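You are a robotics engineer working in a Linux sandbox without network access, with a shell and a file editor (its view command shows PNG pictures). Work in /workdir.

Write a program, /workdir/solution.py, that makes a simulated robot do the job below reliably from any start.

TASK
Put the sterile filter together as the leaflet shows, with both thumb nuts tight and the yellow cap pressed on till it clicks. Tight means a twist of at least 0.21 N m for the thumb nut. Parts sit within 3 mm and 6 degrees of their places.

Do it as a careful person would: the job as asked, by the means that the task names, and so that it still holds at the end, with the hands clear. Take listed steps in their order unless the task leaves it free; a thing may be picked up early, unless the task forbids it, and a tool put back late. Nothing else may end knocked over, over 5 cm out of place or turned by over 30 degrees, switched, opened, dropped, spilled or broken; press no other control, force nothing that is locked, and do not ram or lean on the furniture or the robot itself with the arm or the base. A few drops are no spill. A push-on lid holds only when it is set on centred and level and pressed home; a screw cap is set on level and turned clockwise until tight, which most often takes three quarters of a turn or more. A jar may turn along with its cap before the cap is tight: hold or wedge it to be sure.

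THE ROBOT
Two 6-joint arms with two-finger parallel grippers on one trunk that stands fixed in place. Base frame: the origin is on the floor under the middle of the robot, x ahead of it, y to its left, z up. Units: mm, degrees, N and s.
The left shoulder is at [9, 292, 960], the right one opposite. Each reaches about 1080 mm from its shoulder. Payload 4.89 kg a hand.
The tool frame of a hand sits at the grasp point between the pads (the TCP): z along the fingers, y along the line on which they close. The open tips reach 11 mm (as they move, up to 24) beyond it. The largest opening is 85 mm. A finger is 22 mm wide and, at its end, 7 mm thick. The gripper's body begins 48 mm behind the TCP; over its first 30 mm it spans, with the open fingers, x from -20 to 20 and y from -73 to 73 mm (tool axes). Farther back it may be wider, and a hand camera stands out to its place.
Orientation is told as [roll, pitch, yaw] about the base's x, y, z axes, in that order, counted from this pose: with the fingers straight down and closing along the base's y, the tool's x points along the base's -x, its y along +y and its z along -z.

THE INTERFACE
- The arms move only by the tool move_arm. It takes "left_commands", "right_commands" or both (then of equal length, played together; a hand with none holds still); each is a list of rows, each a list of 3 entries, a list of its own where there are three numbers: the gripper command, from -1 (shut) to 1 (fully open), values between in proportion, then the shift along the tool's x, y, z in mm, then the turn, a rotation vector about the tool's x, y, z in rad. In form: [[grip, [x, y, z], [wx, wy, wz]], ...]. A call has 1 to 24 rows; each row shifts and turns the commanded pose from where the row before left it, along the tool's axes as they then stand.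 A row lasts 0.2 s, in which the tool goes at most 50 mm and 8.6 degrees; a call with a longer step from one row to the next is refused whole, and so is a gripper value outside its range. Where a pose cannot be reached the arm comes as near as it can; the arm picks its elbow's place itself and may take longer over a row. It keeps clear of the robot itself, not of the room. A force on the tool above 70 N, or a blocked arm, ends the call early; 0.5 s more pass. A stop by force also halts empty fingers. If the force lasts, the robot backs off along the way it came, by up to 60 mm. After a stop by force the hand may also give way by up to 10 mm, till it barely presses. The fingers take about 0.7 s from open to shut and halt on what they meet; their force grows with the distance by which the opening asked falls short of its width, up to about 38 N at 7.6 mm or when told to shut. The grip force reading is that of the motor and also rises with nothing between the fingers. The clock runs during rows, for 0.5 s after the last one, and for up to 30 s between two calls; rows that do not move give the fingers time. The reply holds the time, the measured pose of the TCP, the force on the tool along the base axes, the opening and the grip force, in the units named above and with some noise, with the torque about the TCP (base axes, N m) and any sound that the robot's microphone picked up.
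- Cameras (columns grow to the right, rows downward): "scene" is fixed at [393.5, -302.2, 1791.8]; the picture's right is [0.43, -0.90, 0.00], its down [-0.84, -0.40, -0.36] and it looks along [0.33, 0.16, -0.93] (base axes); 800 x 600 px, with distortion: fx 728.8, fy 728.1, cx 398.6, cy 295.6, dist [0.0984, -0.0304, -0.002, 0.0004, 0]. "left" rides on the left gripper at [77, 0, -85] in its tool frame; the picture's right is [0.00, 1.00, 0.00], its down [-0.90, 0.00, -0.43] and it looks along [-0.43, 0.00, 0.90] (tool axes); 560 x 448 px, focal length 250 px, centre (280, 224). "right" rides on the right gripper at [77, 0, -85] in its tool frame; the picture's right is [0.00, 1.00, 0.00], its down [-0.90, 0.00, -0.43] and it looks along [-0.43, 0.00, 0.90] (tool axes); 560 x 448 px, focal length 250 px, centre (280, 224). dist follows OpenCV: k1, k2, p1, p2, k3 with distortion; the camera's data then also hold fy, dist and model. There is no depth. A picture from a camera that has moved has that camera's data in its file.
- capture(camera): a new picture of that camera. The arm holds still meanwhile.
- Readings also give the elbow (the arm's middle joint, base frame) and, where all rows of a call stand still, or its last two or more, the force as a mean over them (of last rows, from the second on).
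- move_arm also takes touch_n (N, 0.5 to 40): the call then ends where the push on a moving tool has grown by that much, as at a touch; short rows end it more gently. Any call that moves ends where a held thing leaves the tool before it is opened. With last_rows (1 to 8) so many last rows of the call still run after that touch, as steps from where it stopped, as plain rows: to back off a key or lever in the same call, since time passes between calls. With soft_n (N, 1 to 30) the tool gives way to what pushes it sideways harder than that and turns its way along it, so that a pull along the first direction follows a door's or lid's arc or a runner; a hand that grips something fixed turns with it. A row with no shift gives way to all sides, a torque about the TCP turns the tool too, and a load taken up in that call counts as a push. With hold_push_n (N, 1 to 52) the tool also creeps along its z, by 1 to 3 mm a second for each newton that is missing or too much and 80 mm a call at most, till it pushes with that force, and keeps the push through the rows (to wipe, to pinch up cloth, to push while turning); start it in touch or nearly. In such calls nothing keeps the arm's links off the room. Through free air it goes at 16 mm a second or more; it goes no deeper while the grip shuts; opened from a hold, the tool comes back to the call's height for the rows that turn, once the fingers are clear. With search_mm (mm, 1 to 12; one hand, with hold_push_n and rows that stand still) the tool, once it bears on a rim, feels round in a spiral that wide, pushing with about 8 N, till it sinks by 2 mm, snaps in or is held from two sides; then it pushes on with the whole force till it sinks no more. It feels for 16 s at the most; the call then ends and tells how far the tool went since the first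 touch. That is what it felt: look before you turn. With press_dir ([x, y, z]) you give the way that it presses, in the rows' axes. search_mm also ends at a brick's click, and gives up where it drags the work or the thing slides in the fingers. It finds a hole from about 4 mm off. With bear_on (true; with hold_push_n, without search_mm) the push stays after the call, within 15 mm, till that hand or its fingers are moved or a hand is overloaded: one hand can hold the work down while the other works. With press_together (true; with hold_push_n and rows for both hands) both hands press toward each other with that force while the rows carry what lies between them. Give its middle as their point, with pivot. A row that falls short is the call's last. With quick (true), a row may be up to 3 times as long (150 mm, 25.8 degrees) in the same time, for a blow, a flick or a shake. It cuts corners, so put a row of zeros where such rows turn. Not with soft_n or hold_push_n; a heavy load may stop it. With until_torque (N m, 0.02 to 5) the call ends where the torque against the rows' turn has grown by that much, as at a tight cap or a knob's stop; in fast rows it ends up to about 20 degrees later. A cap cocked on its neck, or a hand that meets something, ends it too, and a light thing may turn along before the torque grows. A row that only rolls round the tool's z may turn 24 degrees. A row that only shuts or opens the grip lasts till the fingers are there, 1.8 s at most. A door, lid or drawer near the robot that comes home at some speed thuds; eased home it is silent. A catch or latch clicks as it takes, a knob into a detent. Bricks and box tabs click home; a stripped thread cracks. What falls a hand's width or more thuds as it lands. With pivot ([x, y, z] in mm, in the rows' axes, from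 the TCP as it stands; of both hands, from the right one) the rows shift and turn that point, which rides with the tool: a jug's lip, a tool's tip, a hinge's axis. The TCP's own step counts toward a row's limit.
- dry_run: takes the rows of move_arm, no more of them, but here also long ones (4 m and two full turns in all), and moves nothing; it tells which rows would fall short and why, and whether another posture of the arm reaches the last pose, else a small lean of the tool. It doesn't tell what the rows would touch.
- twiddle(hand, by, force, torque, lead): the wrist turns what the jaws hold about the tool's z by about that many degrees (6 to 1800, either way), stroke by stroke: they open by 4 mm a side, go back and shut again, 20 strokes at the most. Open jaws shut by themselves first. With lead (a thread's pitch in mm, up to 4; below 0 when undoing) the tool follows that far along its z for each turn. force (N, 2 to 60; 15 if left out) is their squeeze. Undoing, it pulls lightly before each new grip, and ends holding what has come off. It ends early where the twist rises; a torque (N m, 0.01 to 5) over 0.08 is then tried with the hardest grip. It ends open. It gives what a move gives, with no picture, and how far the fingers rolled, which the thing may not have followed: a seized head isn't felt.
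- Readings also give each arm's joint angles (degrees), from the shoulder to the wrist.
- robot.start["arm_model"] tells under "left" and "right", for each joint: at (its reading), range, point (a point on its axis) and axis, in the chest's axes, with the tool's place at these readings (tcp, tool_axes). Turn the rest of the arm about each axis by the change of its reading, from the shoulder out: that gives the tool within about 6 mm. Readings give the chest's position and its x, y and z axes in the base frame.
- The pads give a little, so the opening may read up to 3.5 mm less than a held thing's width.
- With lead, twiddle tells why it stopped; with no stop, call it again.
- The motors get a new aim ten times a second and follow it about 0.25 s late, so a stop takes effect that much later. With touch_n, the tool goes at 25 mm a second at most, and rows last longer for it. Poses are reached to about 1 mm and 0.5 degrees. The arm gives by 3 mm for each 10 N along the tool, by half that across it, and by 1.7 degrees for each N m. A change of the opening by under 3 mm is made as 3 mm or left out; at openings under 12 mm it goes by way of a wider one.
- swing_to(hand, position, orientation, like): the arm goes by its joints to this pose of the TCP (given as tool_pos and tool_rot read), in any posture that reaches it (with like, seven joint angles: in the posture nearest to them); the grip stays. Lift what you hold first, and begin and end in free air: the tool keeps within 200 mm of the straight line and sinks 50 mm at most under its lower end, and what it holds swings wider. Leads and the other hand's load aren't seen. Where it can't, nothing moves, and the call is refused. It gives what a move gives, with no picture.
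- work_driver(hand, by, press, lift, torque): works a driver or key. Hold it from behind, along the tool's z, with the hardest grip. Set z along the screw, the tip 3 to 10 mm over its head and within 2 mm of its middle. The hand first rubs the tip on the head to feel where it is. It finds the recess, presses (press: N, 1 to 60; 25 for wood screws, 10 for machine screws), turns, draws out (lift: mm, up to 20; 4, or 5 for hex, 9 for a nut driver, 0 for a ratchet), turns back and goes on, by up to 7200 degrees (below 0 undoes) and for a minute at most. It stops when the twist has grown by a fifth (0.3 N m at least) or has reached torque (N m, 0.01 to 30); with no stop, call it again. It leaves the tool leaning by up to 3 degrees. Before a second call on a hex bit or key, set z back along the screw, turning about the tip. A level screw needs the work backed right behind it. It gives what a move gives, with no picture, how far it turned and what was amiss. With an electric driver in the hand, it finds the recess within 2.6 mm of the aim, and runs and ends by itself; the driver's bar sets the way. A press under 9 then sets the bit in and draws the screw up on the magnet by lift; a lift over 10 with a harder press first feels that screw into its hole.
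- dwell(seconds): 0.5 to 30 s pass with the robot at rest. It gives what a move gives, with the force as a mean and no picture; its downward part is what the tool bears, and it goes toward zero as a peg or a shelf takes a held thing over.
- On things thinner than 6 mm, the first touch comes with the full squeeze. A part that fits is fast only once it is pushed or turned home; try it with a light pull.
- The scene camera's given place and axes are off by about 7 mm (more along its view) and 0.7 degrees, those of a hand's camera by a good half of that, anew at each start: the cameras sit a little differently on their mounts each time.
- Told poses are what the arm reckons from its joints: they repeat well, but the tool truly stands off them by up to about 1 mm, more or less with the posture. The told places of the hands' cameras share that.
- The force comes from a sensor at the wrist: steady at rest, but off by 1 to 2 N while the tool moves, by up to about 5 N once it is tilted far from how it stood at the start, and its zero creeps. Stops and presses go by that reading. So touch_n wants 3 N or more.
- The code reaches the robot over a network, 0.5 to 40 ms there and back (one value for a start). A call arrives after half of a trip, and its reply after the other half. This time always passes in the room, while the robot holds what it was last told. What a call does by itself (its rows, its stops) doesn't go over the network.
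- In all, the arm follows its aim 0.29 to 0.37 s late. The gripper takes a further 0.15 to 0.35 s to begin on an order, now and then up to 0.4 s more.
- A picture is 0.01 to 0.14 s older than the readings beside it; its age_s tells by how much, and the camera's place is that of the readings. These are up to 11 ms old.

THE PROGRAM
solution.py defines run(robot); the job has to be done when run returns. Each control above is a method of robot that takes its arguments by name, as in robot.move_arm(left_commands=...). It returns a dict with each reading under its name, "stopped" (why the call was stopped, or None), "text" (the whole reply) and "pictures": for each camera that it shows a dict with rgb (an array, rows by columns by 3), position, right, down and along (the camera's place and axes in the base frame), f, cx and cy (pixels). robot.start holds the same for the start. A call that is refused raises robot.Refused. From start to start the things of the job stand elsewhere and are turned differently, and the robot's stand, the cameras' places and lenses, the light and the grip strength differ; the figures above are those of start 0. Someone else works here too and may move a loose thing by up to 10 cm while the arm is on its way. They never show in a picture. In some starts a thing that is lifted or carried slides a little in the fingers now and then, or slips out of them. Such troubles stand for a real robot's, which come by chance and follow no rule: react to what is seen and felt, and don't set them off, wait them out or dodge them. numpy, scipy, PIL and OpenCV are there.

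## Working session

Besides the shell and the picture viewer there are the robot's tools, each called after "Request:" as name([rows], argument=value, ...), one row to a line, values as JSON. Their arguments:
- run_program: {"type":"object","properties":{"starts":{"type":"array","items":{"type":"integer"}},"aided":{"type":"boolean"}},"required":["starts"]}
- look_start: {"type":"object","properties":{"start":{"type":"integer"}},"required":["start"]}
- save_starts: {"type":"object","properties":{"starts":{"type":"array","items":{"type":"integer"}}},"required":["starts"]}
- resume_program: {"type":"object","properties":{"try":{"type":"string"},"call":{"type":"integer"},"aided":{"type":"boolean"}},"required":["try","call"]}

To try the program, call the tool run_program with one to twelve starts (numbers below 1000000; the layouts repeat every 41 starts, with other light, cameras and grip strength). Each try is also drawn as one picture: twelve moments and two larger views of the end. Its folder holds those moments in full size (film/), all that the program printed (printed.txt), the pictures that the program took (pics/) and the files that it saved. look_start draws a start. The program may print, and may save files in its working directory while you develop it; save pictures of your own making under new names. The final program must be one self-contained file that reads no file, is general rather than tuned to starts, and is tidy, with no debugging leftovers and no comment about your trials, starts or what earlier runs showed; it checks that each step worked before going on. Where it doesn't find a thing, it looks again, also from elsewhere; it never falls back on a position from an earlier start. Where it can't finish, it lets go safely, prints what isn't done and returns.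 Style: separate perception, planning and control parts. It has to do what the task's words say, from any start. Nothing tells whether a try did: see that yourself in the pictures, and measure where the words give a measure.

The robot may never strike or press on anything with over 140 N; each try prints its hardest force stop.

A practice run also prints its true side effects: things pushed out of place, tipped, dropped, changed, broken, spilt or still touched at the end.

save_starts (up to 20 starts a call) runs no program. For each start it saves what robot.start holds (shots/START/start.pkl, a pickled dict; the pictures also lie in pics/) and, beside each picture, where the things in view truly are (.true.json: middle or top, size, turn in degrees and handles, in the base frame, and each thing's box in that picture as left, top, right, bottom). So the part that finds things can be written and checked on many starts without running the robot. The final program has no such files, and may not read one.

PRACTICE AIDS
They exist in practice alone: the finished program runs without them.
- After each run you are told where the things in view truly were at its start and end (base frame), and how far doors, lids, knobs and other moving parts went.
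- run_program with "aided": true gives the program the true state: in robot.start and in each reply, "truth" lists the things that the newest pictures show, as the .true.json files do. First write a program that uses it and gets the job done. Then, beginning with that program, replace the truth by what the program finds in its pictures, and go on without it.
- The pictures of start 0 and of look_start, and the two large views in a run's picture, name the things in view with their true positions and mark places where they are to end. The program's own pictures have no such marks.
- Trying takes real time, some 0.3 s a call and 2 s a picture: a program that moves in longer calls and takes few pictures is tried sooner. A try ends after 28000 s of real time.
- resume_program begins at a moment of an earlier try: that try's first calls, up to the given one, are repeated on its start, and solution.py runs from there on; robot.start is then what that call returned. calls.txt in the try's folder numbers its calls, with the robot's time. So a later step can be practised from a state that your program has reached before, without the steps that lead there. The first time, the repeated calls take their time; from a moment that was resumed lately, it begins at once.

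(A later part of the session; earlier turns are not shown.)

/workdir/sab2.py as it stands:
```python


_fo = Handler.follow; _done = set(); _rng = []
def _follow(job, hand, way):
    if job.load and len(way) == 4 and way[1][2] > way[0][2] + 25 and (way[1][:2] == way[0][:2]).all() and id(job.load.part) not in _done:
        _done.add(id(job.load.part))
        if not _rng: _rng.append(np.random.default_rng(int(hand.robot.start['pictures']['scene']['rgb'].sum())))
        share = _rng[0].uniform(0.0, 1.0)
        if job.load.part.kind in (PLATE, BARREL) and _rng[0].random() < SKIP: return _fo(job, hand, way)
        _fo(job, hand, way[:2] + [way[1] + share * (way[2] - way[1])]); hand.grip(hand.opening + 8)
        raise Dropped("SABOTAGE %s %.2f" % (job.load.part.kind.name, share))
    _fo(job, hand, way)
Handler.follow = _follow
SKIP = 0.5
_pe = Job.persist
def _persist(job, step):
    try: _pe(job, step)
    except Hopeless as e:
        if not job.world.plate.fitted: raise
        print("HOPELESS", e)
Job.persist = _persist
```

```bash
cd /workdir && cat src/b_view.py src/c_find.py
```

```text
# ======================================================================================
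# Perception
# ======================================================================================

TABLE_GREENNESS = 0.12  # by how much the table is greener than grey, in log colour


def ramp(value, zero, one):
    return np.clip((value - zero) / (one - zero), 0, 1)


def sample(image, pixels):
    return ndimage.map_coordinates(image, [pixels[..., 1], pixels[..., 0]], order=1, mode="constant")


def look_up(image, pixels):
    """Like sample, but coarser and quicker, for a 2-D array of pixels."""
    return cv2.remap(image, np.clip(pixels, -9, 9999).astype(np.float32), None, cv2.INTER_LINEAR)


class Camera:
    """A hand camera: how it truly sits on its hand, and how it renders the table's green."""

    def __init__(self):
        self.error = np.zeros(6)
        self.calibrated = False
        self.table_hue = None

    def mount(self, error=None):
        return Frame(CAMERA_PLACE, CAMERA_AXES).nudged(self.error if error is None else error)


class View:
    """A picture from a hand camera, with its geometry and colour maps."""

    def __init__(self, camera, picture, tcp, opening):
        self.camera, self.opening = camera, opening
        self.rgb = np.asarray(picture["rgb"])
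        self.focal, self.centre = picture["f"], np.array([picture["cx"], picture["cy"]])
        told = np.array([picture["right"], picture["down"], picture["along"]]).T
        axes = Rotation.from_matrix(told @ CAMERA_AXES.T).as_matrix()
        self.tool = Frame(np.array(tcp, float), axes)
        self._read_colours()

    def eye(self, error=None):
        return self.tool @ self.camera.mount(error)

    def project(self, points, error=None):
        local = self.eye(error).inner(points)
        return self.centre + self.focal * local[..., :2] / np.maximum(local[..., 2:], 1.0)

    def scale(self, point):
        """Pixels per mm at a point."""
        return self.focal / max(self.eye().inner(point)[2], 1.0)

    def clear(self, solids=()):
        """1 where neither the hand nor any of these convex solids is in the picture."""
        hand = [self.tool.outer(box) for box in hand_boxes(self.opening)]
        return self._outside(hand, 2 if self.camera.calibrated else 12) * self._outside(solids, 2)

    def _outside(self, solids, margin):
        mask = np.ones(self.rgb.shape[:2], np.uint8)
        for corners in solids:
            pixels = np.clip(self.project(corners), -20000, 20000)
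            cv2.fillConvexPoly(mask, cv2.convexHull(pixels.round().astype(np.int32)), 0)
        return np.float32(cv2.erode(mask, np.ones((3, 3)), iterations=margin))

    def from_above(self, images, grid, height):
        """The images as they fall on a grid of (x, y) places at this height."""
        pixels = self.project(np.dstack([grid, np.full(grid.shape[:2], height)]))
        return [look_up(image, pixels) for image in images]

    def _read_colours(self):
        """Greenness, warmth and brightness against the table's, which takes out the colour cast."""
        red, green, blue = cv2.split(np.log(cv2.GaussianBlur(self.rgb.astype(np.float32), (0, 0), 1) + 8))
        hue = np.dstack([green - (red + blue) / 2, red - blue])
        light = (red + green + blue) / 3
        hues = hue[self.clear() > 0][::7]
        table = self.camera.table_hue
        if table is None:
            table = np.median(hues[abs(hues[:, 0] - np.percentile(hues[:, 0], 91)) < 0.02], axis=0)
        for _ in range(3):
            alike = (abs(hues - table) < (0.04, 0.08)).all(axis=1)
            if alike.mean() > 0.03:
                table = np.median(hues[alike], axis=0)
        if self.camera.table_hue is None:
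            self.camera.table_hue = table
        self.table_hue = table
        self.greenness, self.warmth = cv2.split(hue - table)
        weight = cv2.resize(self.likeness("green"), None, fx=0.125, fy=0.125, interpolation=cv2.INTER_AREA) ** 4
        coarse = cv2.resize(light, weight.shape[::-1], interpolation=cv2.INTER_AREA)
        overall = (weight * coarse).sum() / (weight.sum() + 1e-6)
        nearby = ((cv2.GaussianBlur(weight * coarse, (0, 0), 3) + 0.01 * overall)
                  / (cv2.GaussianBlur(weight, (0, 0), 3) + 0.01))
        self.table_light = cv2.resize(nearby, light.shape[::-1])
        self.brightness = light - self.table_light

    def likeness(self, colour):
        """How much each pixel is of this colour, from 0 to 1."""
        greenness, warmth = self.greenness, self.warmth
        if colour == "green":
            return ramp(greenness, -0.09, -0.035) * ramp(greenness, 0.25, 0.15) * ramp(abs(warmth), 0.24, 0.14)
        if colour == "metal":
            return ramp(greenness, -0.035, -0.09) * ramp(abs(warmth), 0.24, 0.14) * ramp(self.brightness, -0.8, -0.55)
        if colour == "black":
            return ramp(greenness, -0.02, -0.07) * ramp(abs(warmth), 0.4, 0.25) * ramp(self.brightness, -0.4, -0.7)
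        if colour == "beige":
            return (ramp(warmth, 0.12, 0.24) * ramp(warmth, 0.8, 0.6) * ramp(greenness, -0.2, -0.12)
                    * ramp(self.brightness, -0.7, -0.4))
        if colour == "blue":
            return ramp(warmth, -0.12, -0.3)
        if colour == "red":
            return ramp(warmth, 0.5, 0.8) * ramp(greenness, -0.2, -0.32)
        return ramp(warmth, 0.6, 0.9) * ramp(greenness, -0.08, 0.04)

    def edges(self, speckled):
        """Two maps that hold the cosine and sine of twice the direction across each edge, faint or strong.

        For a speckled thing only changes of hue count.
        """
        image = np.log(self.rgb + np.float32(20))
        image = cv2.GaussianBlur(np.dstack([np.clip(self.warmth, -0.1, 0.3)] * 3) if speckled else image, (0, 0), 0.8)
        dy, dx = np.gradient(image, axis=(0, 1))
        xx, yy, xy = (cv2.GaussianBlur((a * b).mean(axis=2), (0, 0), 0.7) for a, b in ((dx, dx), (dy, dy), (dx, dy)))
        strength = np.sqrt(xx + yy)
        around = cv2.GaussianBlur(strength, (0, 0), 3) + 0.5 * np.median(strength)
        return np.dstack([xx - yy, 2 * xy]) / (2 * strength * around + 1e-9)[..., None]

    def contrast(self, colour):
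        """A map that drops by about 1 across the outline of a thing of this colour.

        It is linear in the pixel values, so blur does not shift the outline.
        """
        cast, warm = self.table_hue[0] - TABLE_GREENNESS, self.table_hue[1] / 2 + 0.01
        mix = {"metal": (4.2, -8.4, 4.2), "black": (-0.55, -0.55, -0.55), "beige": (3.5, -1.5, -2),
               "blue": (-0.5, -1, 1.5), "red": (1.2, -1.2, 0), "yellow": (0.8, 0, -0.8)}[colour]
        balanced = np.float32(mix * np.exp([-warm, -cast, warm]))
        return ((self.rgb + np.float32(8)) @ balanced) * np.exp(-self.table_light)


def hand_boxes(opening):
    """Convex solids, in the tool frame, that cover the hand as its own camera sees it."""
    tip, half = fingertip_reach(opening), opening / 2
    boxes = [box_corners((-20, 20), (-32, 32), (-85, -52))]
    for side in (-1, 1):
        pad = box_corners((-11, 11), (side * half, side * (half + 8)), (tip - 38, tip))
        back = box_corners((-11, 11), (side * (half + 15),), (tip - 38, tip - 8))
        knuckle = box_corners((-15, 15), (side * half, side * (half + 31)), (tip - 60, tip - 40))
        root = box_corners((-20, 20), (side * 4, side * 60), (-85,))
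        boxes += [np.r_[pad, back], np.r_[knuckle, root]]
    return boxes


def polygon(kind):
    """The corners of a part as seen from above, counter-clockwise."""
    if kind.is_round:
        return circle(kind.width / 2, 0, 16)[:, :2]
    x, y = kind.length / 2, kind.width / 2
    cut = PLATE_CHAMFER if kind is PLATE else 0
    half = [(x, y - cut), (x - cut, y), (cut - x, y), (-x, y - cut)] if cut else [(x, y), (-x, y)]
    return np.r_[half, -np.array(half)]


def prism(corners, low, high):
    return np.r_[np.c_[corners, np.full(len(corners), low)], np.c_[corners, np.full(len(corners), high)]]


def post(radius, low, high, x=0.0):
    return prism(circle(radius, 0, 12)[:, :2] + (x, 0), low, high)


def lowest_point(kind, frame):
    return frame.outer(prism(polygon(kind), 0, kind.height))[:, 2].min()


def displacement(kind, before, after):
    """How far a part, or an end of a long one, has moved between two frames."""
    turn = 0 if kind.is_round else np.linalg.norm(np.cross(before.axes[:, 0], after.axes[:, 0]))
    return np.linalg.norm(after.origin - before.origin) + turn * kind.length / 2


def plan_grid(low, high, step):
    xs, ys = (np.arange(low[i], high[i] + step, step) for i in (0, 1))
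    return np.dstack(np.meshgrid(xs, ys, indexing="ij"))


def depth_outside(kind, points):
    """How far points in a part's frame lie outside its footprint; below 0 inside it."""
    if kind.is_round:
        return np.hypot(points[..., 0], points[..., 1]) - kind.width / 2
    return box_distance(abs(points[..., :2]) - (kind.length / 2, kind.width / 2))


def box_distance(excess):
    """The distance from a box, given by how much a point exceeds it along each axis."""
    return np.linalg.norm(np.maximum(excess, 0), axis=-1) + np.minimum(excess.max(axis=-1), 0)


def mean_under(image, seen, stencil, least_seen):
    """The mean of the seen part of an image under a stencil, at each place."""
    stencil = np.float32(stencil / stencil.sum())
    total, share = (cv2.filter2D(layer, -1, stencil, borderType=cv2.BORDER_CONSTANT) for layer in (image * seen, seen))
    return total / np.maximum(share, least_seen)


def spot(view, kind, low, high, underside, hidden=()):
    """Likely places of an upright part between two corners (x, y), as (score, frame), best first."""
    step = 2.0 if kind.is_round else 3.0
    grid = plan_grid(np.subtract(low, kind.length), np.add(high, kind.length), step)
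    green = view.likeness("green")
    own = 1 - green if kind is BASE else view.likeness(kind.colour)
    height = underside + kind.height * (1 if kind.colour == "metal" else 0.55)
    own, green, seen = view.from_above([own, green, view.clear(hidden)], grid, height)
    if kind is RING:
        own = cv2.dilate(own, np.ones((3, 3)))
    span = step * np.ceil((np.hypot(kind.length, kind.width) / 2 + 16) / step)
    around = plan_grid((-span, -span), (span, span), step)
    yaws = [0] if kind.is_round else range(0, 180, 4)
    scores = []
    for yaw in yaws:
        outside = depth_outside(kind, around @ about_z(yaw)[:2, :2])
        body, border = outside < -1, (outside > 2) & (outside < 13)
        if kind in (RING, BARREL):
            body, border = body & (outside > -8), border | (outside < -13)
        match = mean_under(own, seen, body, 0.7) - mean_under(own, seen, border, 0.4)
        scores.append(match * ramp(mean_under(green, seen, border, 0.4), -0.2, 0.4))
    best, turn = np.max(scores, axis=0), np.argmax(scores, axis=0)
    peaks = (best == ndimage.maximum_filter(best, int(kind.width / step))) & (best > 0.45)
    peaks &= ((grid >= low) & (grid <= high)).all(axis=2)
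    found = [(best[i, j], Frame.upright(*grid[i, j], underside, yaws[turn[i, j]])) for i, j in np.argwhere(peaks)]
    return sorted(found, key=lambda item: -item[0])


# The rims that make a part's outline, as (inset from its footprint, height): the top one, and the
# lower one that shows on the near side or, of the barrel, the bore. The edges are rounded.
RIMS = {BASE: [(0, 14)], PLATE: [(-0.4, 9.4)], BARREL: [(-0.2, 54.3), (9.1, 53.8)],
        DISC: [(0.2, 13.7), (0.7, 0.9)], RING: [(0.2, 14), (1, 0.6)], SEAL: [(0.5, 13), (1.4, 2.8)],
        NUT: [(0, 14.5), (0, 6.4)], CAP: [(0.7, 16.3), (0.5, 0.5)]}


def perimeter(kind):
    """Points round a part's footprint and the way out of it there."""
    if kind.is_round:
        return circle(kind.width / 2, 0), circle(1, 0)
    corners = np.c_[polygon(kind), np.zeros(len(polygon(kind)))]
    points, normals = [], []
    for a, b in zip(corners, np.roll(corners, -1, axis=0)):
        length = np.linalg.norm(b - a)
        for share in np.linspace(4, length - 4, int(length / 4)) / length:
            points.append(a + (b - a) * share)
            normals.append(np.cross(b - a, UP) / length)
    return np.array(points), np.array(normals)


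def outline(kind, eye):
    """Points on a part's outline and the way out of it there, in the part's frame.

    Upright metal faces mirror the table, so metal parts show only the outline of their top.
    """
    edge, normals = perimeter(kind)
    rims = [edge - inset * normals + height * UP for inset, height in RIMS[kind]]
    if kind is BARREL:
        return np.concatenate(rims), np.r_[normals, -normals]
    near_side = ((eye - edge) * normals).sum(axis=1, keepdims=True) > 0
    return np.where(near_side, rims[-1], rims[0]), normals


@dataclass
class Fit:
    frame: Frame
    support: float      # the share of the visible outline that lies on an edge in the picture
    visible: float      # the share of the outline that is visible
    doubt: np.ndarray   # the standard error of each fitted quantity


def fit_outline(views, kind, frame, hidden=(), free=None, reach=6.0, stiffness=0.02):
    """Moves a part's frame along the free axes of Frame.nudged till its outline lies on the edges."""
    free = free or ((0, 1) if kind.is_round else (0, 1, 5))
    moves = np.eye(6)[list(free)]
    layers = [(view, cv2.GaussianBlur(view.contrast(kind.colour), (0, 0), 0.7), view.clear(hidden)) for view in views]
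    total = np.zeros(len(free))
    finest = 1.5 if views[0].camera.calibrated else 4.0
    for window in np.geomspace(reach, finest, 5).tolist() + [finest] * 3:
        slopes, offsets, weights, seen = (np.concatenate(column) for column in zip(
            *(edge_offsets(*layer, kind, frame, moves, window) for layer in layers)))
        weights = weights / (1 + (2 * offsets / window) ** 2)
        normal = slopes.T @ (slopes * weights[:, None]) + np.eye(len(free)) * stiffness
        step = np.linalg.solve(normal, slopes.T @ (weights * offsets) * 1.3 - stiffness * total)
        total += step
        frame = frame.nudged(step @ moves)
    support = ((weights > 0.3) & (abs(offsets) < 0.6 * finest)).sum() / max(seen.sum(), 1)
    return Fit(frame, support, seen.mean(), np.sqrt(np.diag(np.linalg.inv(normal))))


def edge_offsets(view, contrast, clear, kind, frame, moves, window):
    """For each outline point: its pixel shift per move, the way to the edge, the edge's strength, its visibility."""
    points, normals = outline(kind, frame.inner(view.eye().origin))
    pixels = view.project(frame.outer(points))
    along = view.project(frame.outer(points + 0.1 * np.cross(UP, normals))) - pixels
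    along /= np.linalg.norm(along, axis=1, keepdims=True) + 1e-9
    out = along[:, ::-1] * (-1, 1)
    steps = np.arange(-np.ceil(2.5 * window), np.ceil(2.5 * window) + 0.1, 0.5)
    lines = pixels[:, None] + steps[:, None] * out[:, None]
    profile = np.mean([sample(contrast, lines + side * along[:, None]) for side in (-2, -1, 0, 1, 2)], axis=0)
    middles = (steps[1:] + steps[:-1]) / 2
    drop = np.maximum(-np.diff(profile), 0)
    near = np.exp(-0.5 * (middles / window) ** 2)
    offsets = (drop ** 2 * near) @ middles / ((drop ** 2) @ near + 1e-9)
    seen = np.all([sample(clear, pixels + side * out) > 0.99 for side in (-3, 0, 3)], axis=0)
    strength = ramp(-np.diff(profile) @ near, 0.12, 0.45) * seen
    slopes = [((view.project(frame.nudged(0.1 * move).outer(points)) - pixels) * out).sum(axis=1) / 0.1
              for move in moves]
    return np.array(slopes).T, offsets, strength, seen


def leaflet_corners(frame):
    profile = [(0, 0), (LEAFLET_LEAN, LEAFLET_HEIGHT), (LEAFLET_DEPTH, 0)]
    return frame.outer([(x, side * LEAFLET_WIDTH / 2, z) for x, z in profile for side in (-1, 1)])


def find_table(views, height):
    """The table's two corners (x, y) and the frame under the middle of the leaflet's front edge."""
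    step = 4.0
    grid = plan_grid((300, -1000), (1500, 600), step)
    greens, seen = np.swapaxes([view.from_above([view.likeness("green") * view.clear(), view.clear()], grid, height)
                                for view in views], 0, 1)
    green = cv2.morphologyEx(np.uint8(greens.max(axis=0) > 0.6), cv2.MORPH_OPEN, np.ones((3, 3)))
    count, labels, stats, _ = cv2.connectedComponentsWithStats(green)
    green = np.float32(labels == 1 + stats[1:, cv2.CC_STAT_AREA].argmax()) if count > 1 else green
    agreed = green * (greens.sum(axis=0) > 0.6 * seen.sum(axis=0))
    if agreed.sum() * step ** 2 < 300 ** 2:
        raise Trouble("the green table is not in view")
    # Most views show the front and right edges, while the leaflet hides the back one from many.
    low, high = (grid[tuple(np.flatnonzero(mask.sum(axis=axis) * step > 60)[end] for axis in (1, 0))]
                 for mask, end in ((agreed, 0), (green, -1)))

    on_table = np.float32(((grid >= low) & (grid <= high)).all(axis=2))
    around = plan_grid((-280, -280), (280, 280), step)
    best = (0.5, None)
    for yaw in range(-30, 31, 2):
        local = around @ about_z(yaw)[:2, :2]
        outside = box_distance(abs(local - (30, 0)) - (30, LEAFLET_WIDTH / 2))
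        border = (outside > 0) & (outside < 16) & (local[..., 0] < 60)
        body = (outside < 0) & (outside > -16)
        score = (mean_under(green, on_table, border, 0.8) - mean_under(green, on_table, body, 0.8)) * on_table
        if score.max() > best[0]:
            best = (score.max(), Frame.upright(*grid.reshape(-1, 2)[score.argmax()], height, yaw))
    return low, high, best[1]


def find_drain(view, base, hidden):
    """The pixel of the dark drain hole in the middle of the base's cup, or None."""
    expected = base.outer([0, 0, DRAIN_HEIGHT])
    grid = plan_grid(expected[:2] - 12, expected[:2] + 12, 0.25)
    grey, seen = view.from_above([view.rgb.mean(axis=2, dtype=np.float32), view.clear(hidden)], grid, expected[2])
    if seen.min() < 0.99:
        return None
    centre = grid.reshape(-1, 2)[(cv2.GaussianBlur(grey, (0, 0), 7) - cv2.GaussianBlur(grey, (0, 0), 18)).argmin()]
    for _ in range(3):
        radius = np.linalg.norm(grid - centre, axis=2)
        floor, hole = np.median(grey[abs(radius - DRAIN_RADIUS - 3) < 1]), np.median(grey[radius < 1.5])
        if hole > 0.8 * floor:
            return None
        darkness = ramp((floor - grey) / (floor - hole), 0.3, 0.75) * (radius < DRAIN_RADIUS + 2.5)
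        centre = np.tensordot(darkness, grid) / darkness.sum()
    return view.project([*centre, expected[2]])


def calibrate(camera, sightings, points_known):
    """Sets the camera's mounting error from (view, point, pixel) sightings.

    Returns how far the points truly lie from where they were thought, and each miss in pixels.
    """
    spread = np.repeat([4.0, 0.4, 0.01 if points_known else 20.0], 3)
    noise = 0.6 if points_known else 0.2

    def residuals(values):
        misses = [view.project(point + values[6:], values[:6]) - pixel for view, point, pixel in sightings]
        return np.r_[np.ravel(misses) / noise, values / spread]

    solution = least_squares(residuals, np.zeros(9), x_scale=spread)
    solution = least_squares(residuals, solution.x, x_scale=spread, loss="cauchy", f_scale=2.5)
    camera.error, camera.calibrated = solution.x[:6], True
    return solution.x[6:], np.linalg.norm(solution.fun[:-9].reshape(-1, 2), axis=1) * noise
```

```bash
cd /workdir && sed -i 's/^SKIP = 0.5/SKIP = 0.3/' sab2.py && cat src/*.py sab2.py recorder.py > solution.py && python -m py_compile solution.py
```

```text
(no output)
```

Request:
run_program(starts=[168,170,175,177,180,183], aided=true)

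```text
start 168: the program ran to its end; ended at 2244 s after 1014 calls; force stops 0; side effects: none; picture: runs/027_start168/film.png
truly, at the start (base frame, mm): filter base middle [863.0, -289.0, 813.0], turned -95.0 degrees; porous support disc middle [808.0, 25.0, 747.0], turned 104.0 degrees; membrane ring middle [733.0, -174.0, 747.0], turned -176.0 degrees; filter barrel middle [864.0, -78.0, 767.0], turned 152.0 degrees; stepped seal middle [722.0, -477.0, 747.0], turned -171.0 degrees; head plate middle [747.0, -301.0, 754.0], turned -92.0 degrees; thumb nut middle [882.0, -484.0, 748.0], turned 24.0 degrees; thumb nut middle [910.0, -557.0, 748.0], turned -25.0 degrees; inlet cap middle [799.0, -501.0, 749.0], turned 157.0 degrees; door middle [100.0, -722.0, 999.0], turned to 0.0 degrees (shut 0.0, open 100.0); track shoe middle [546.0, 251.0, 768.0], turned -95.0 degrees; retaining cap middle [440.0, 245.0, 747.0], turned 90.0 degrees; track shoe middle [544.0, 329.0, 768.0], turned -86.0 degrees; star nut middle [460.0, 315.0, 748.0], turned 90.0 degrees
truly, at the end (base frame, mm): filter base middle [863.0, -289.0, 813.0], turned -95.0 degrees; membrane ring middle [861.0, -288.0, 795.0], turned -68.0 degrees; filter barrel middle [862.0, -289.0, 824.0], turned 69.0 degrees; stepped seal middle [862.0, -289.0, 855.0], turned 99.0 degrees; head plate middle [863.0, -289.0, 877.0], turned -95.0 degrees; thumb nut middle [857.0, -349.0, 881.0], turned 127.0 degrees; thumb nut middle [867.0, -229.0, 881.0], turned 74.0 degrees; pump leaflet middle [769.0, 460.0, 873.0], turned -90.0 degrees
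truly, parts that move: door turns from 0 (shut) to 100 (open) degrees: 0 at the start, 0 to 0 on the way, 0 at the end
#52 Trying again: SABOTAGE support disc 0.53
#153 Trying again: SABOTAGE membrane ring 0.69
#253 Trying again: SABOTAGE barrel 0.82
#369 Trying again: the seal could not be gripped
#429 Trying again: SABOTAGE seal 0.20
#578 Trying again: SABOTAGE head plate 0.87
#703 Trying again: SABOTAGE thumb nut 0.69
#834 Trying again: SABOTAGE thumb nut 0.61
#973 Trying again: SABOTAGE cap 0.23
#1013 HOPELESS the cap lies where no hand can grip it
#1013 The filter is assembled.

start 170: the program ran to its end; ended at 2145 s after 1083 calls; force stops 0; side effects: none; picture: runs/027_start170/film.png
truly, at the start (base frame, mm): filter base middle [808.0, -259.0, 813.0], turned -88.0 degrees; porous support disc middle [688.0, -193.0, 747.0], turned 138.0 degrees; membrane ring middle [670.0, 67.0, 747.0], turned 81.0 degrees; filter barrel middle [909.0, 92.0, 767.0], turned 118.0 degrees; stepped seal middle [706.0, -34.0, 747.0], turned 23.0 degrees; head plate middle [667.0, -515.0, 754.0], turned 164.0 degrees; thumb nut middle [719.0, -398.0, 748.0], turned -169.0 degrees; thumb nut middle [778.0, -410.0, 748.0], turned 48.0 degrees; inlet cap middle [833.0, -474.0, 749.0], turned 116.0 degrees; track shoe middle [496.0, 301.0, 768.0], turned -95.0 degrees
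truly, at the end (base frame, mm): filter base middle [808.0, -259.0, 813.0], turned -88.0 degrees; membrane ring middle [807.0, -258.0, 795.0], turned -63.0 degrees; filter barrel middle [806.0, -258.0, 824.0], turned -77.0 degrees; stepped seal middle [806.0, -259.0, 855.0], turned 33.0 degrees; head plate middle [666.0, -240.0, 753.0], turned -146.0 degrees; thumb nut middle [719.0, -398.0, 748.0], turned -169.0 degrees; thumb nut middle [778.0, -410.0, 748.0], turned 48.0 degrees; inlet cap middle [833.0, -474.0, 749.0], turned 116.0 degrees; track shoe middle [496.0, 301.0, 768.0], turned -95.0 degrees; retaining cap middle [390.0, 295.0, 747.0], turned 90.0 degrees; pump leaflet middle [719.0, 510.0, 873.0], turned -90.0 degrees
#52 Trying again: SABOTAGE support disc 0.17
#129 Trying again: SABOTAGE membrane ring 0.27
#235 Trying again: SABOTAGE barrel 0.74
#345 Trying again: SABOTAGE seal 0.32
#453 Trying again: SABOTAGE head plate 0.64
#512 Trying again: the head plate could not be gripped
#569 Trying again: the head plate could not be gripped
#626 Trying again: the head plate could not be gripped
#683 Trying again: the head plate could not be gripped
#740 Trying again: the head plate could not be gripped
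#797 Trying again: the head plate could not be gripped
#854 Trying again: the head plate could not be gripped
#911 Trying again: the head plate could not be gripped
#968 Trying again: the head plate could not be gripped
#1025 Trying again: the head plate could not be gripped
#1082 Trying again: the head plate could not be gripped
#1082 Stopped because a step has failed again and again. Not done: head plate, thumb nut, thumb nut, cap

start 175: the program ran to its end; ended at 650 s after 365 calls; force stops 0; side effects: none; picture: runs/027_start175/film.png
truly, at the start (base frame, mm): filter base middle [767.0, -183.0, 813.0], turned -84.0 degrees; porous support disc middle [774.0, -12.0, 747.0], turned 20.0 degrees; membrane ring middle [607.0, -64.0, 747.0], turned 65.0 degrees; filter barrel middle [809.0, 89.0, 767.0], turned 63.0 degrees; stepped seal middle [694.0, -398.0, 747.0], turned 172.0 degrees; head plate middle [638.0, -196.0, 754.0], turned -81.0 degrees; thumb nut middle [603.0, -364.0, 748.0], turned 113.0 degrees; thumb nut middle [772.0, -540.0, 748.0], turned 30.0 degrees; inlet cap middle [768.0, -397.0, 749.0], turned -81.0 degrees; track shoe middle [445.0, 301.0, 768.0], turned -95.0 degrees; track shoe middle [444.0, 379.0, 768.0], turned -86.0 degrees
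truly, at the end (base frame, mm): filter base middle [767.0, -183.0, 813.0], turned -84.0 degrees; porous support disc middle [766.0, -184.0, 787.0], turned -47.0 degrees; membrane ring middle [766.0, -183.0, 795.0], turned -175.0 degrees; filter barrel middle [766.0, -183.0, 824.0], turned 61.0 degrees; stepped seal middle [740.0, -224.0, 776.0], turned 156.0 degrees; head plate middle [638.0, -196.0, 754.0], turned -81.0 degrees; thumb nut middle [603.0, -364.0, 748.0], turned 113.0 degrees; thumb nut middle [772.0, -540.0, 748.0], turned 30.0 degrees; inlet cap middle [768.0, -397.0, 749.0], turned -81.0 degrees; track shoe middle [445.0, 301.0, 768.0], turned -95.0 degrees; retaining cap middle [340.0, 295.0, 747.0], turned 90.0 degrees; pump leaflet middle [669.0, 510.0, 873.0], turned -90.0 degrees
#51 Trying again: SABOTAGE support disc 0.10
#122 Trying again: SABOTAGE membrane ring 0.63
#229 Trying again: SABOTAGE barrel 0.25
#328 Trying again: SABOTAGE seal 0.64
#363 Stopped because the seal lies where no hand can grip it. Not done: seal, head plate, thumb nut, thumb nut, cap

start 177: the program ran to its end; ended at 815 s after 448 calls; force stops 0; side effects: none; picture: runs/027_start177/film.png
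truly, at the start (base frame, mm): filter base middle [778.0, -207.0, 813.0], turned -93.0 degrees; porous support disc middle [703.0, 77.0, 747.0], turned 37.0 degrees; membrane ring middle [906.0, 87.0, 747.0], turned 133.0 degrees; filter barrel middle [721.0, -20.0, 767.0], turned 26.0 degrees; stepped seal middle [678.0, -477.0, 747.0], turned 44.0 degrees; head plate middle [670.0, -217.0, 754.0], turned -92.0 degrees; thumb nut middle [725.0, -346.0, 748.0], turned -51.0 degrees; thumb nut middle [773.0, -461.0, 748.0], turned 100.0 degrees; inlet cap middle [807.0, -383.0, 749.0], turned 126.0 degrees
truly, at the end (base frame, mm): filter base middle [778.0, -207.0, 813.0], turned -93.0 degrees; porous support disc middle [777.0, -207.0, 787.0], turned 85.0 degrees; membrane ring middle [777.0, -207.0, 795.0], turned 165.0 degrees; filter barrel middle [684.0, -189.0, 778.0], turned -139.0 degrees; stepped seal middle [678.0, -477.0, 747.0], turned 44.0 degrees; head plate middle [668.0, -220.0, 754.0], turned -91.0 degrees; thumb nut middle [725.0, -346.0, 748.0], turned -51.0 degrees; thumb nut middle [773.0, -461.0, 748.0], turned 100.0 degrees; inlet cap middle [807.0, -383.0, 749.0], turned 126.0 degrees; pump leaflet middle [719.0, 510.0, 873.0], turned -90.0 degrees
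#57 Trying again: SABOTAGE support disc 0.83
#171 Trying again: SABOTAGE membrane ring 0.13
#275 Trying again: SABOTAGE barrel 0.11
#345 Trying again: stopped in row 4 (right hand): the held thing left the tool; the commanded pose is now the measured one
#447 Stopped because the barrel is not to be found. Not done: barrel, seal, head plate, thumb nut, thumb nut, cap

start 180: the program ran to its end; ended at 2508 s after 1176 calls; force stops 0; side effects: none; picture: runs/027_start180/film.png
truly, at the start (base frame, mm): filter base middle [813.0, -211.0, 813.0], turned -80.0 degrees; porous support disc middle [801.0, -25.0, 747.0], turned 154.0 degrees; membrane ring middle [699.0, -14.0, 747.0], turned -124.0 degrees; filter barrel middle [731.0, 87.0, 767.0], turned -133.0 degrees; stepped seal middle [690.0, -389.0, 747.0], turned -72.0 degrees; head plate middle [683.0, -256.0, 754.0], turned -75.0 degrees; thumb nut middle [819.0, -421.0, 748.0], turned -153.0 degrees; thumb nut middle [909.0, -472.0, 748.0], turned -172.0 degrees; inlet cap middle [789.0, -351.0, 749.0], turned -112.0 degrees; track shoe middle [495.0, 301.0, 768.0], turned -95.0 degrees
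truly, at the end (base frame, mm): filter base middle [812.0, -211.0, 813.0], turned -79.0 degrees; membrane ring middle [811.0, -210.0, 795.0], turned -39.0 degrees; filter barrel middle [811.0, -209.0, 824.0], turned -27.0 degrees; stepped seal middle [811.0, -209.0, 855.0], turned -144.0 degrees; head plate middle [811.0, -210.0, 877.0], turned -79.0 degrees; thumb nut middle [822.0, -270.0, 881.0], turned -142.0 degrees; thumb nut middle [800.0, -152.0, 881.0], turned 159.0 degrees; inlet cap middle [884.0, -155.0, 750.0], turned 7.0 degrees; pump leaflet middle [719.0, 510.0, 873.0], turned -90.0 degrees
#53 Trying again: SABOTAGE support disc 0.64
#138 Trying again: SABOTAGE membrane ring 0.43
#235 Trying again: the barrel is not seen as it was gripped
#311 Trying again: SABOTAGE seal 0.52
#435 Trying again: SABOTAGE head plate 0.06
#495 Trying again: SABOTAGE thumb nut 0.72
#585 Trying again: SABOTAGE thumb nut 0.71
#738 Trying again: SABOTAGE cap 0.55
#830 Trying again: the cap could not be gripped
#896 Trying again: the cap could not be gripped
#960 Trying again: the cap could not be gripped
#1023 Trying again: the cap could not be gripped
#1116 Trying again: the cap could not be gripped
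#1174 HOPELESS the cap lies where no hand can grip it
#1174 The filter is assembled.

start 183: the program ran to its end; ended at 1676 s after 857 calls; force stops 0; side effects: none; picture: runs/027_start183/film.png
truly, at the start (base frame, mm): filter base middle [766.0, -181.0, 813.0], turned -82.0 degrees; porous support disc middle [727.0, -321.0, 747.0], turned 5.0 degrees; membrane ring middle [679.0, 0.0, 747.0], turned 60.0 degrees; filter barrel middle [774.0, 6.0, 767.0], turned -32.0 degrees; stepped seal middle [763.0, -435.0, 747.0], turned -115.0 degrees; head plate middle [627.0, -261.0, 754.0], turned 76.0 degrees; thumb nut middle [667.0, -449.0, 748.0], turned 138.0 degrees; thumb nut middle [659.0, -579.0, 748.0], turned -2.0 degrees; inlet cap middle [657.0, -380.0, 749.0], turned 55.0 degrees; track shoe middle [446.0, 301.0, 768.0], turned -95.0 degrees
truly, at the end (base frame, mm): filter base middle [766.0, -181.0, 813.0], turned -82.0 degrees; membrane ring middle [764.0, -181.0, 795.0], turned 177.0 degrees; filter barrel middle [765.0, -182.0, 824.0], turned -77.0 degrees; stepped seal middle [764.0, -182.0, 855.0], turned -178.0 degrees; head plate middle [763.0, -182.0, 877.0], turned 98.0 degrees; thumb nut middle [825.0, -126.0, 755.0], turned -86.0 degrees; thumb nut middle [659.0, -579.0, 748.0], turned -2.0 degrees; inlet cap middle [657.0, -380.0, 749.0], turned 55.0 degrees; pump leaflet middle [669.0, 510.0, 873.0], turned -90.0 degrees
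#52 Trying again: SABOTAGE support disc 0.48
#146 Trying again: SABOTAGE membrane ring 0.44
#269 Trying again: SABOTAGE seal 0.73
#387 Trying again: stopped in row 4 (right hand): the held thing left the tool; the commanded pose is now the measured one
#442 Trying again: SABOTAGE thumb nut 0.10
#551 HOPELESS the thumb nut is not to be found
#663 HOPELESS the thumb nut is not to be found
#768 HOPELESS the thumb nut is not to be found
#856 HOPELESS the thumb nut is not to be found
#856 The filter is assembled.
```

```bash
cd /workdir && ls && wc -l src/*.py && diff -r src bak/src_1100 && echo same; cat final.sh; ls tries 2>/dev/null | tail -15
```

```text
__pycache__
bak
build.sh
cal0.py
cal1.py
common.py
dev.py
dims.py
dl.sh
drops.py
e1.py
e2.py
e3.py
e4.py
e5.py
e6.py
ed.py
final.sh
inhand.py
lg.py
mont.py
ortho.py
pics
pp.sh
recorder.py
runs
sab1.py
sab2.py
sh.py
shots
solution.py
src
start0
summ.py
tl.py
tmp
tr.py
  142 src/a_head.py
  153 src/b_view.py
  233 src/c_find.py
  128 src/c_pose.py
  189 src/d_world.py
  506 src/e_plan.py
  127 src/f_control.py
  480 src/g_job.py
 1958 total
same
#!/bin/sh
cd /workdir; cat src/*.py | grep -v '^ *dbg(' > solution.py; python3 -m py_compile solution.py && wc -l solution.py; grep -n dbg solution.py; awk 'length>120{print FILENAME": "FNR": "$0}' solution.py
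python3 - <<'P'
import ast,re,builtins
s=open('solution.py').read(); t=ast.parse(s)
names={n.id for n in ast.walk(t) if isinstance(n,ast.Name)}|{n.name for n in ast.walk(t) if isinstance(n,(ast.FunctionDef,ast.ClassDef))}|{n.attr for n in ast.walk(t) if isinstance(n,ast.Attribute) and isinstance(n.ctx,ast.Store)}|{a.asname or a.name for n in ast.walk(t) if isinstance(n,(ast.Import,ast.ImportFrom)) for a in n.names}
print('once:',[n for n in names if len(re.findall(r'\b%s\b'%n,s))<2])
g={}; exec(s,g)
for f in ast.walk(t):
    if isinstance(f,ast.FunctionDef):
        st={n.id for n in ast.walk(f) if isinstance(n,ast.Name) and isinstance(n.ctx,ast.Store)}|{a.arg for a in ast.walk(f) if isinstance(a,ast.arg)}|{n.name for n in ast.walk(f) if isinstance(n,(ast.FunctionDef,ast.ExceptHandler)) and n is not f}
        ld={n.id for n in ast.walk(f) if isinstance(n,ast.Name) and isinstance(n.ctx,ast.Load)}
        if st-ld-{'_','self'}: print('unused',f.name,st-ld-{'_','self'})
        u=ld-st-set(g)-set(dir(builtins))
        if u and f.col_offset<=4 and f.name!='residuals': print('undefined',f.name,u)
P
```

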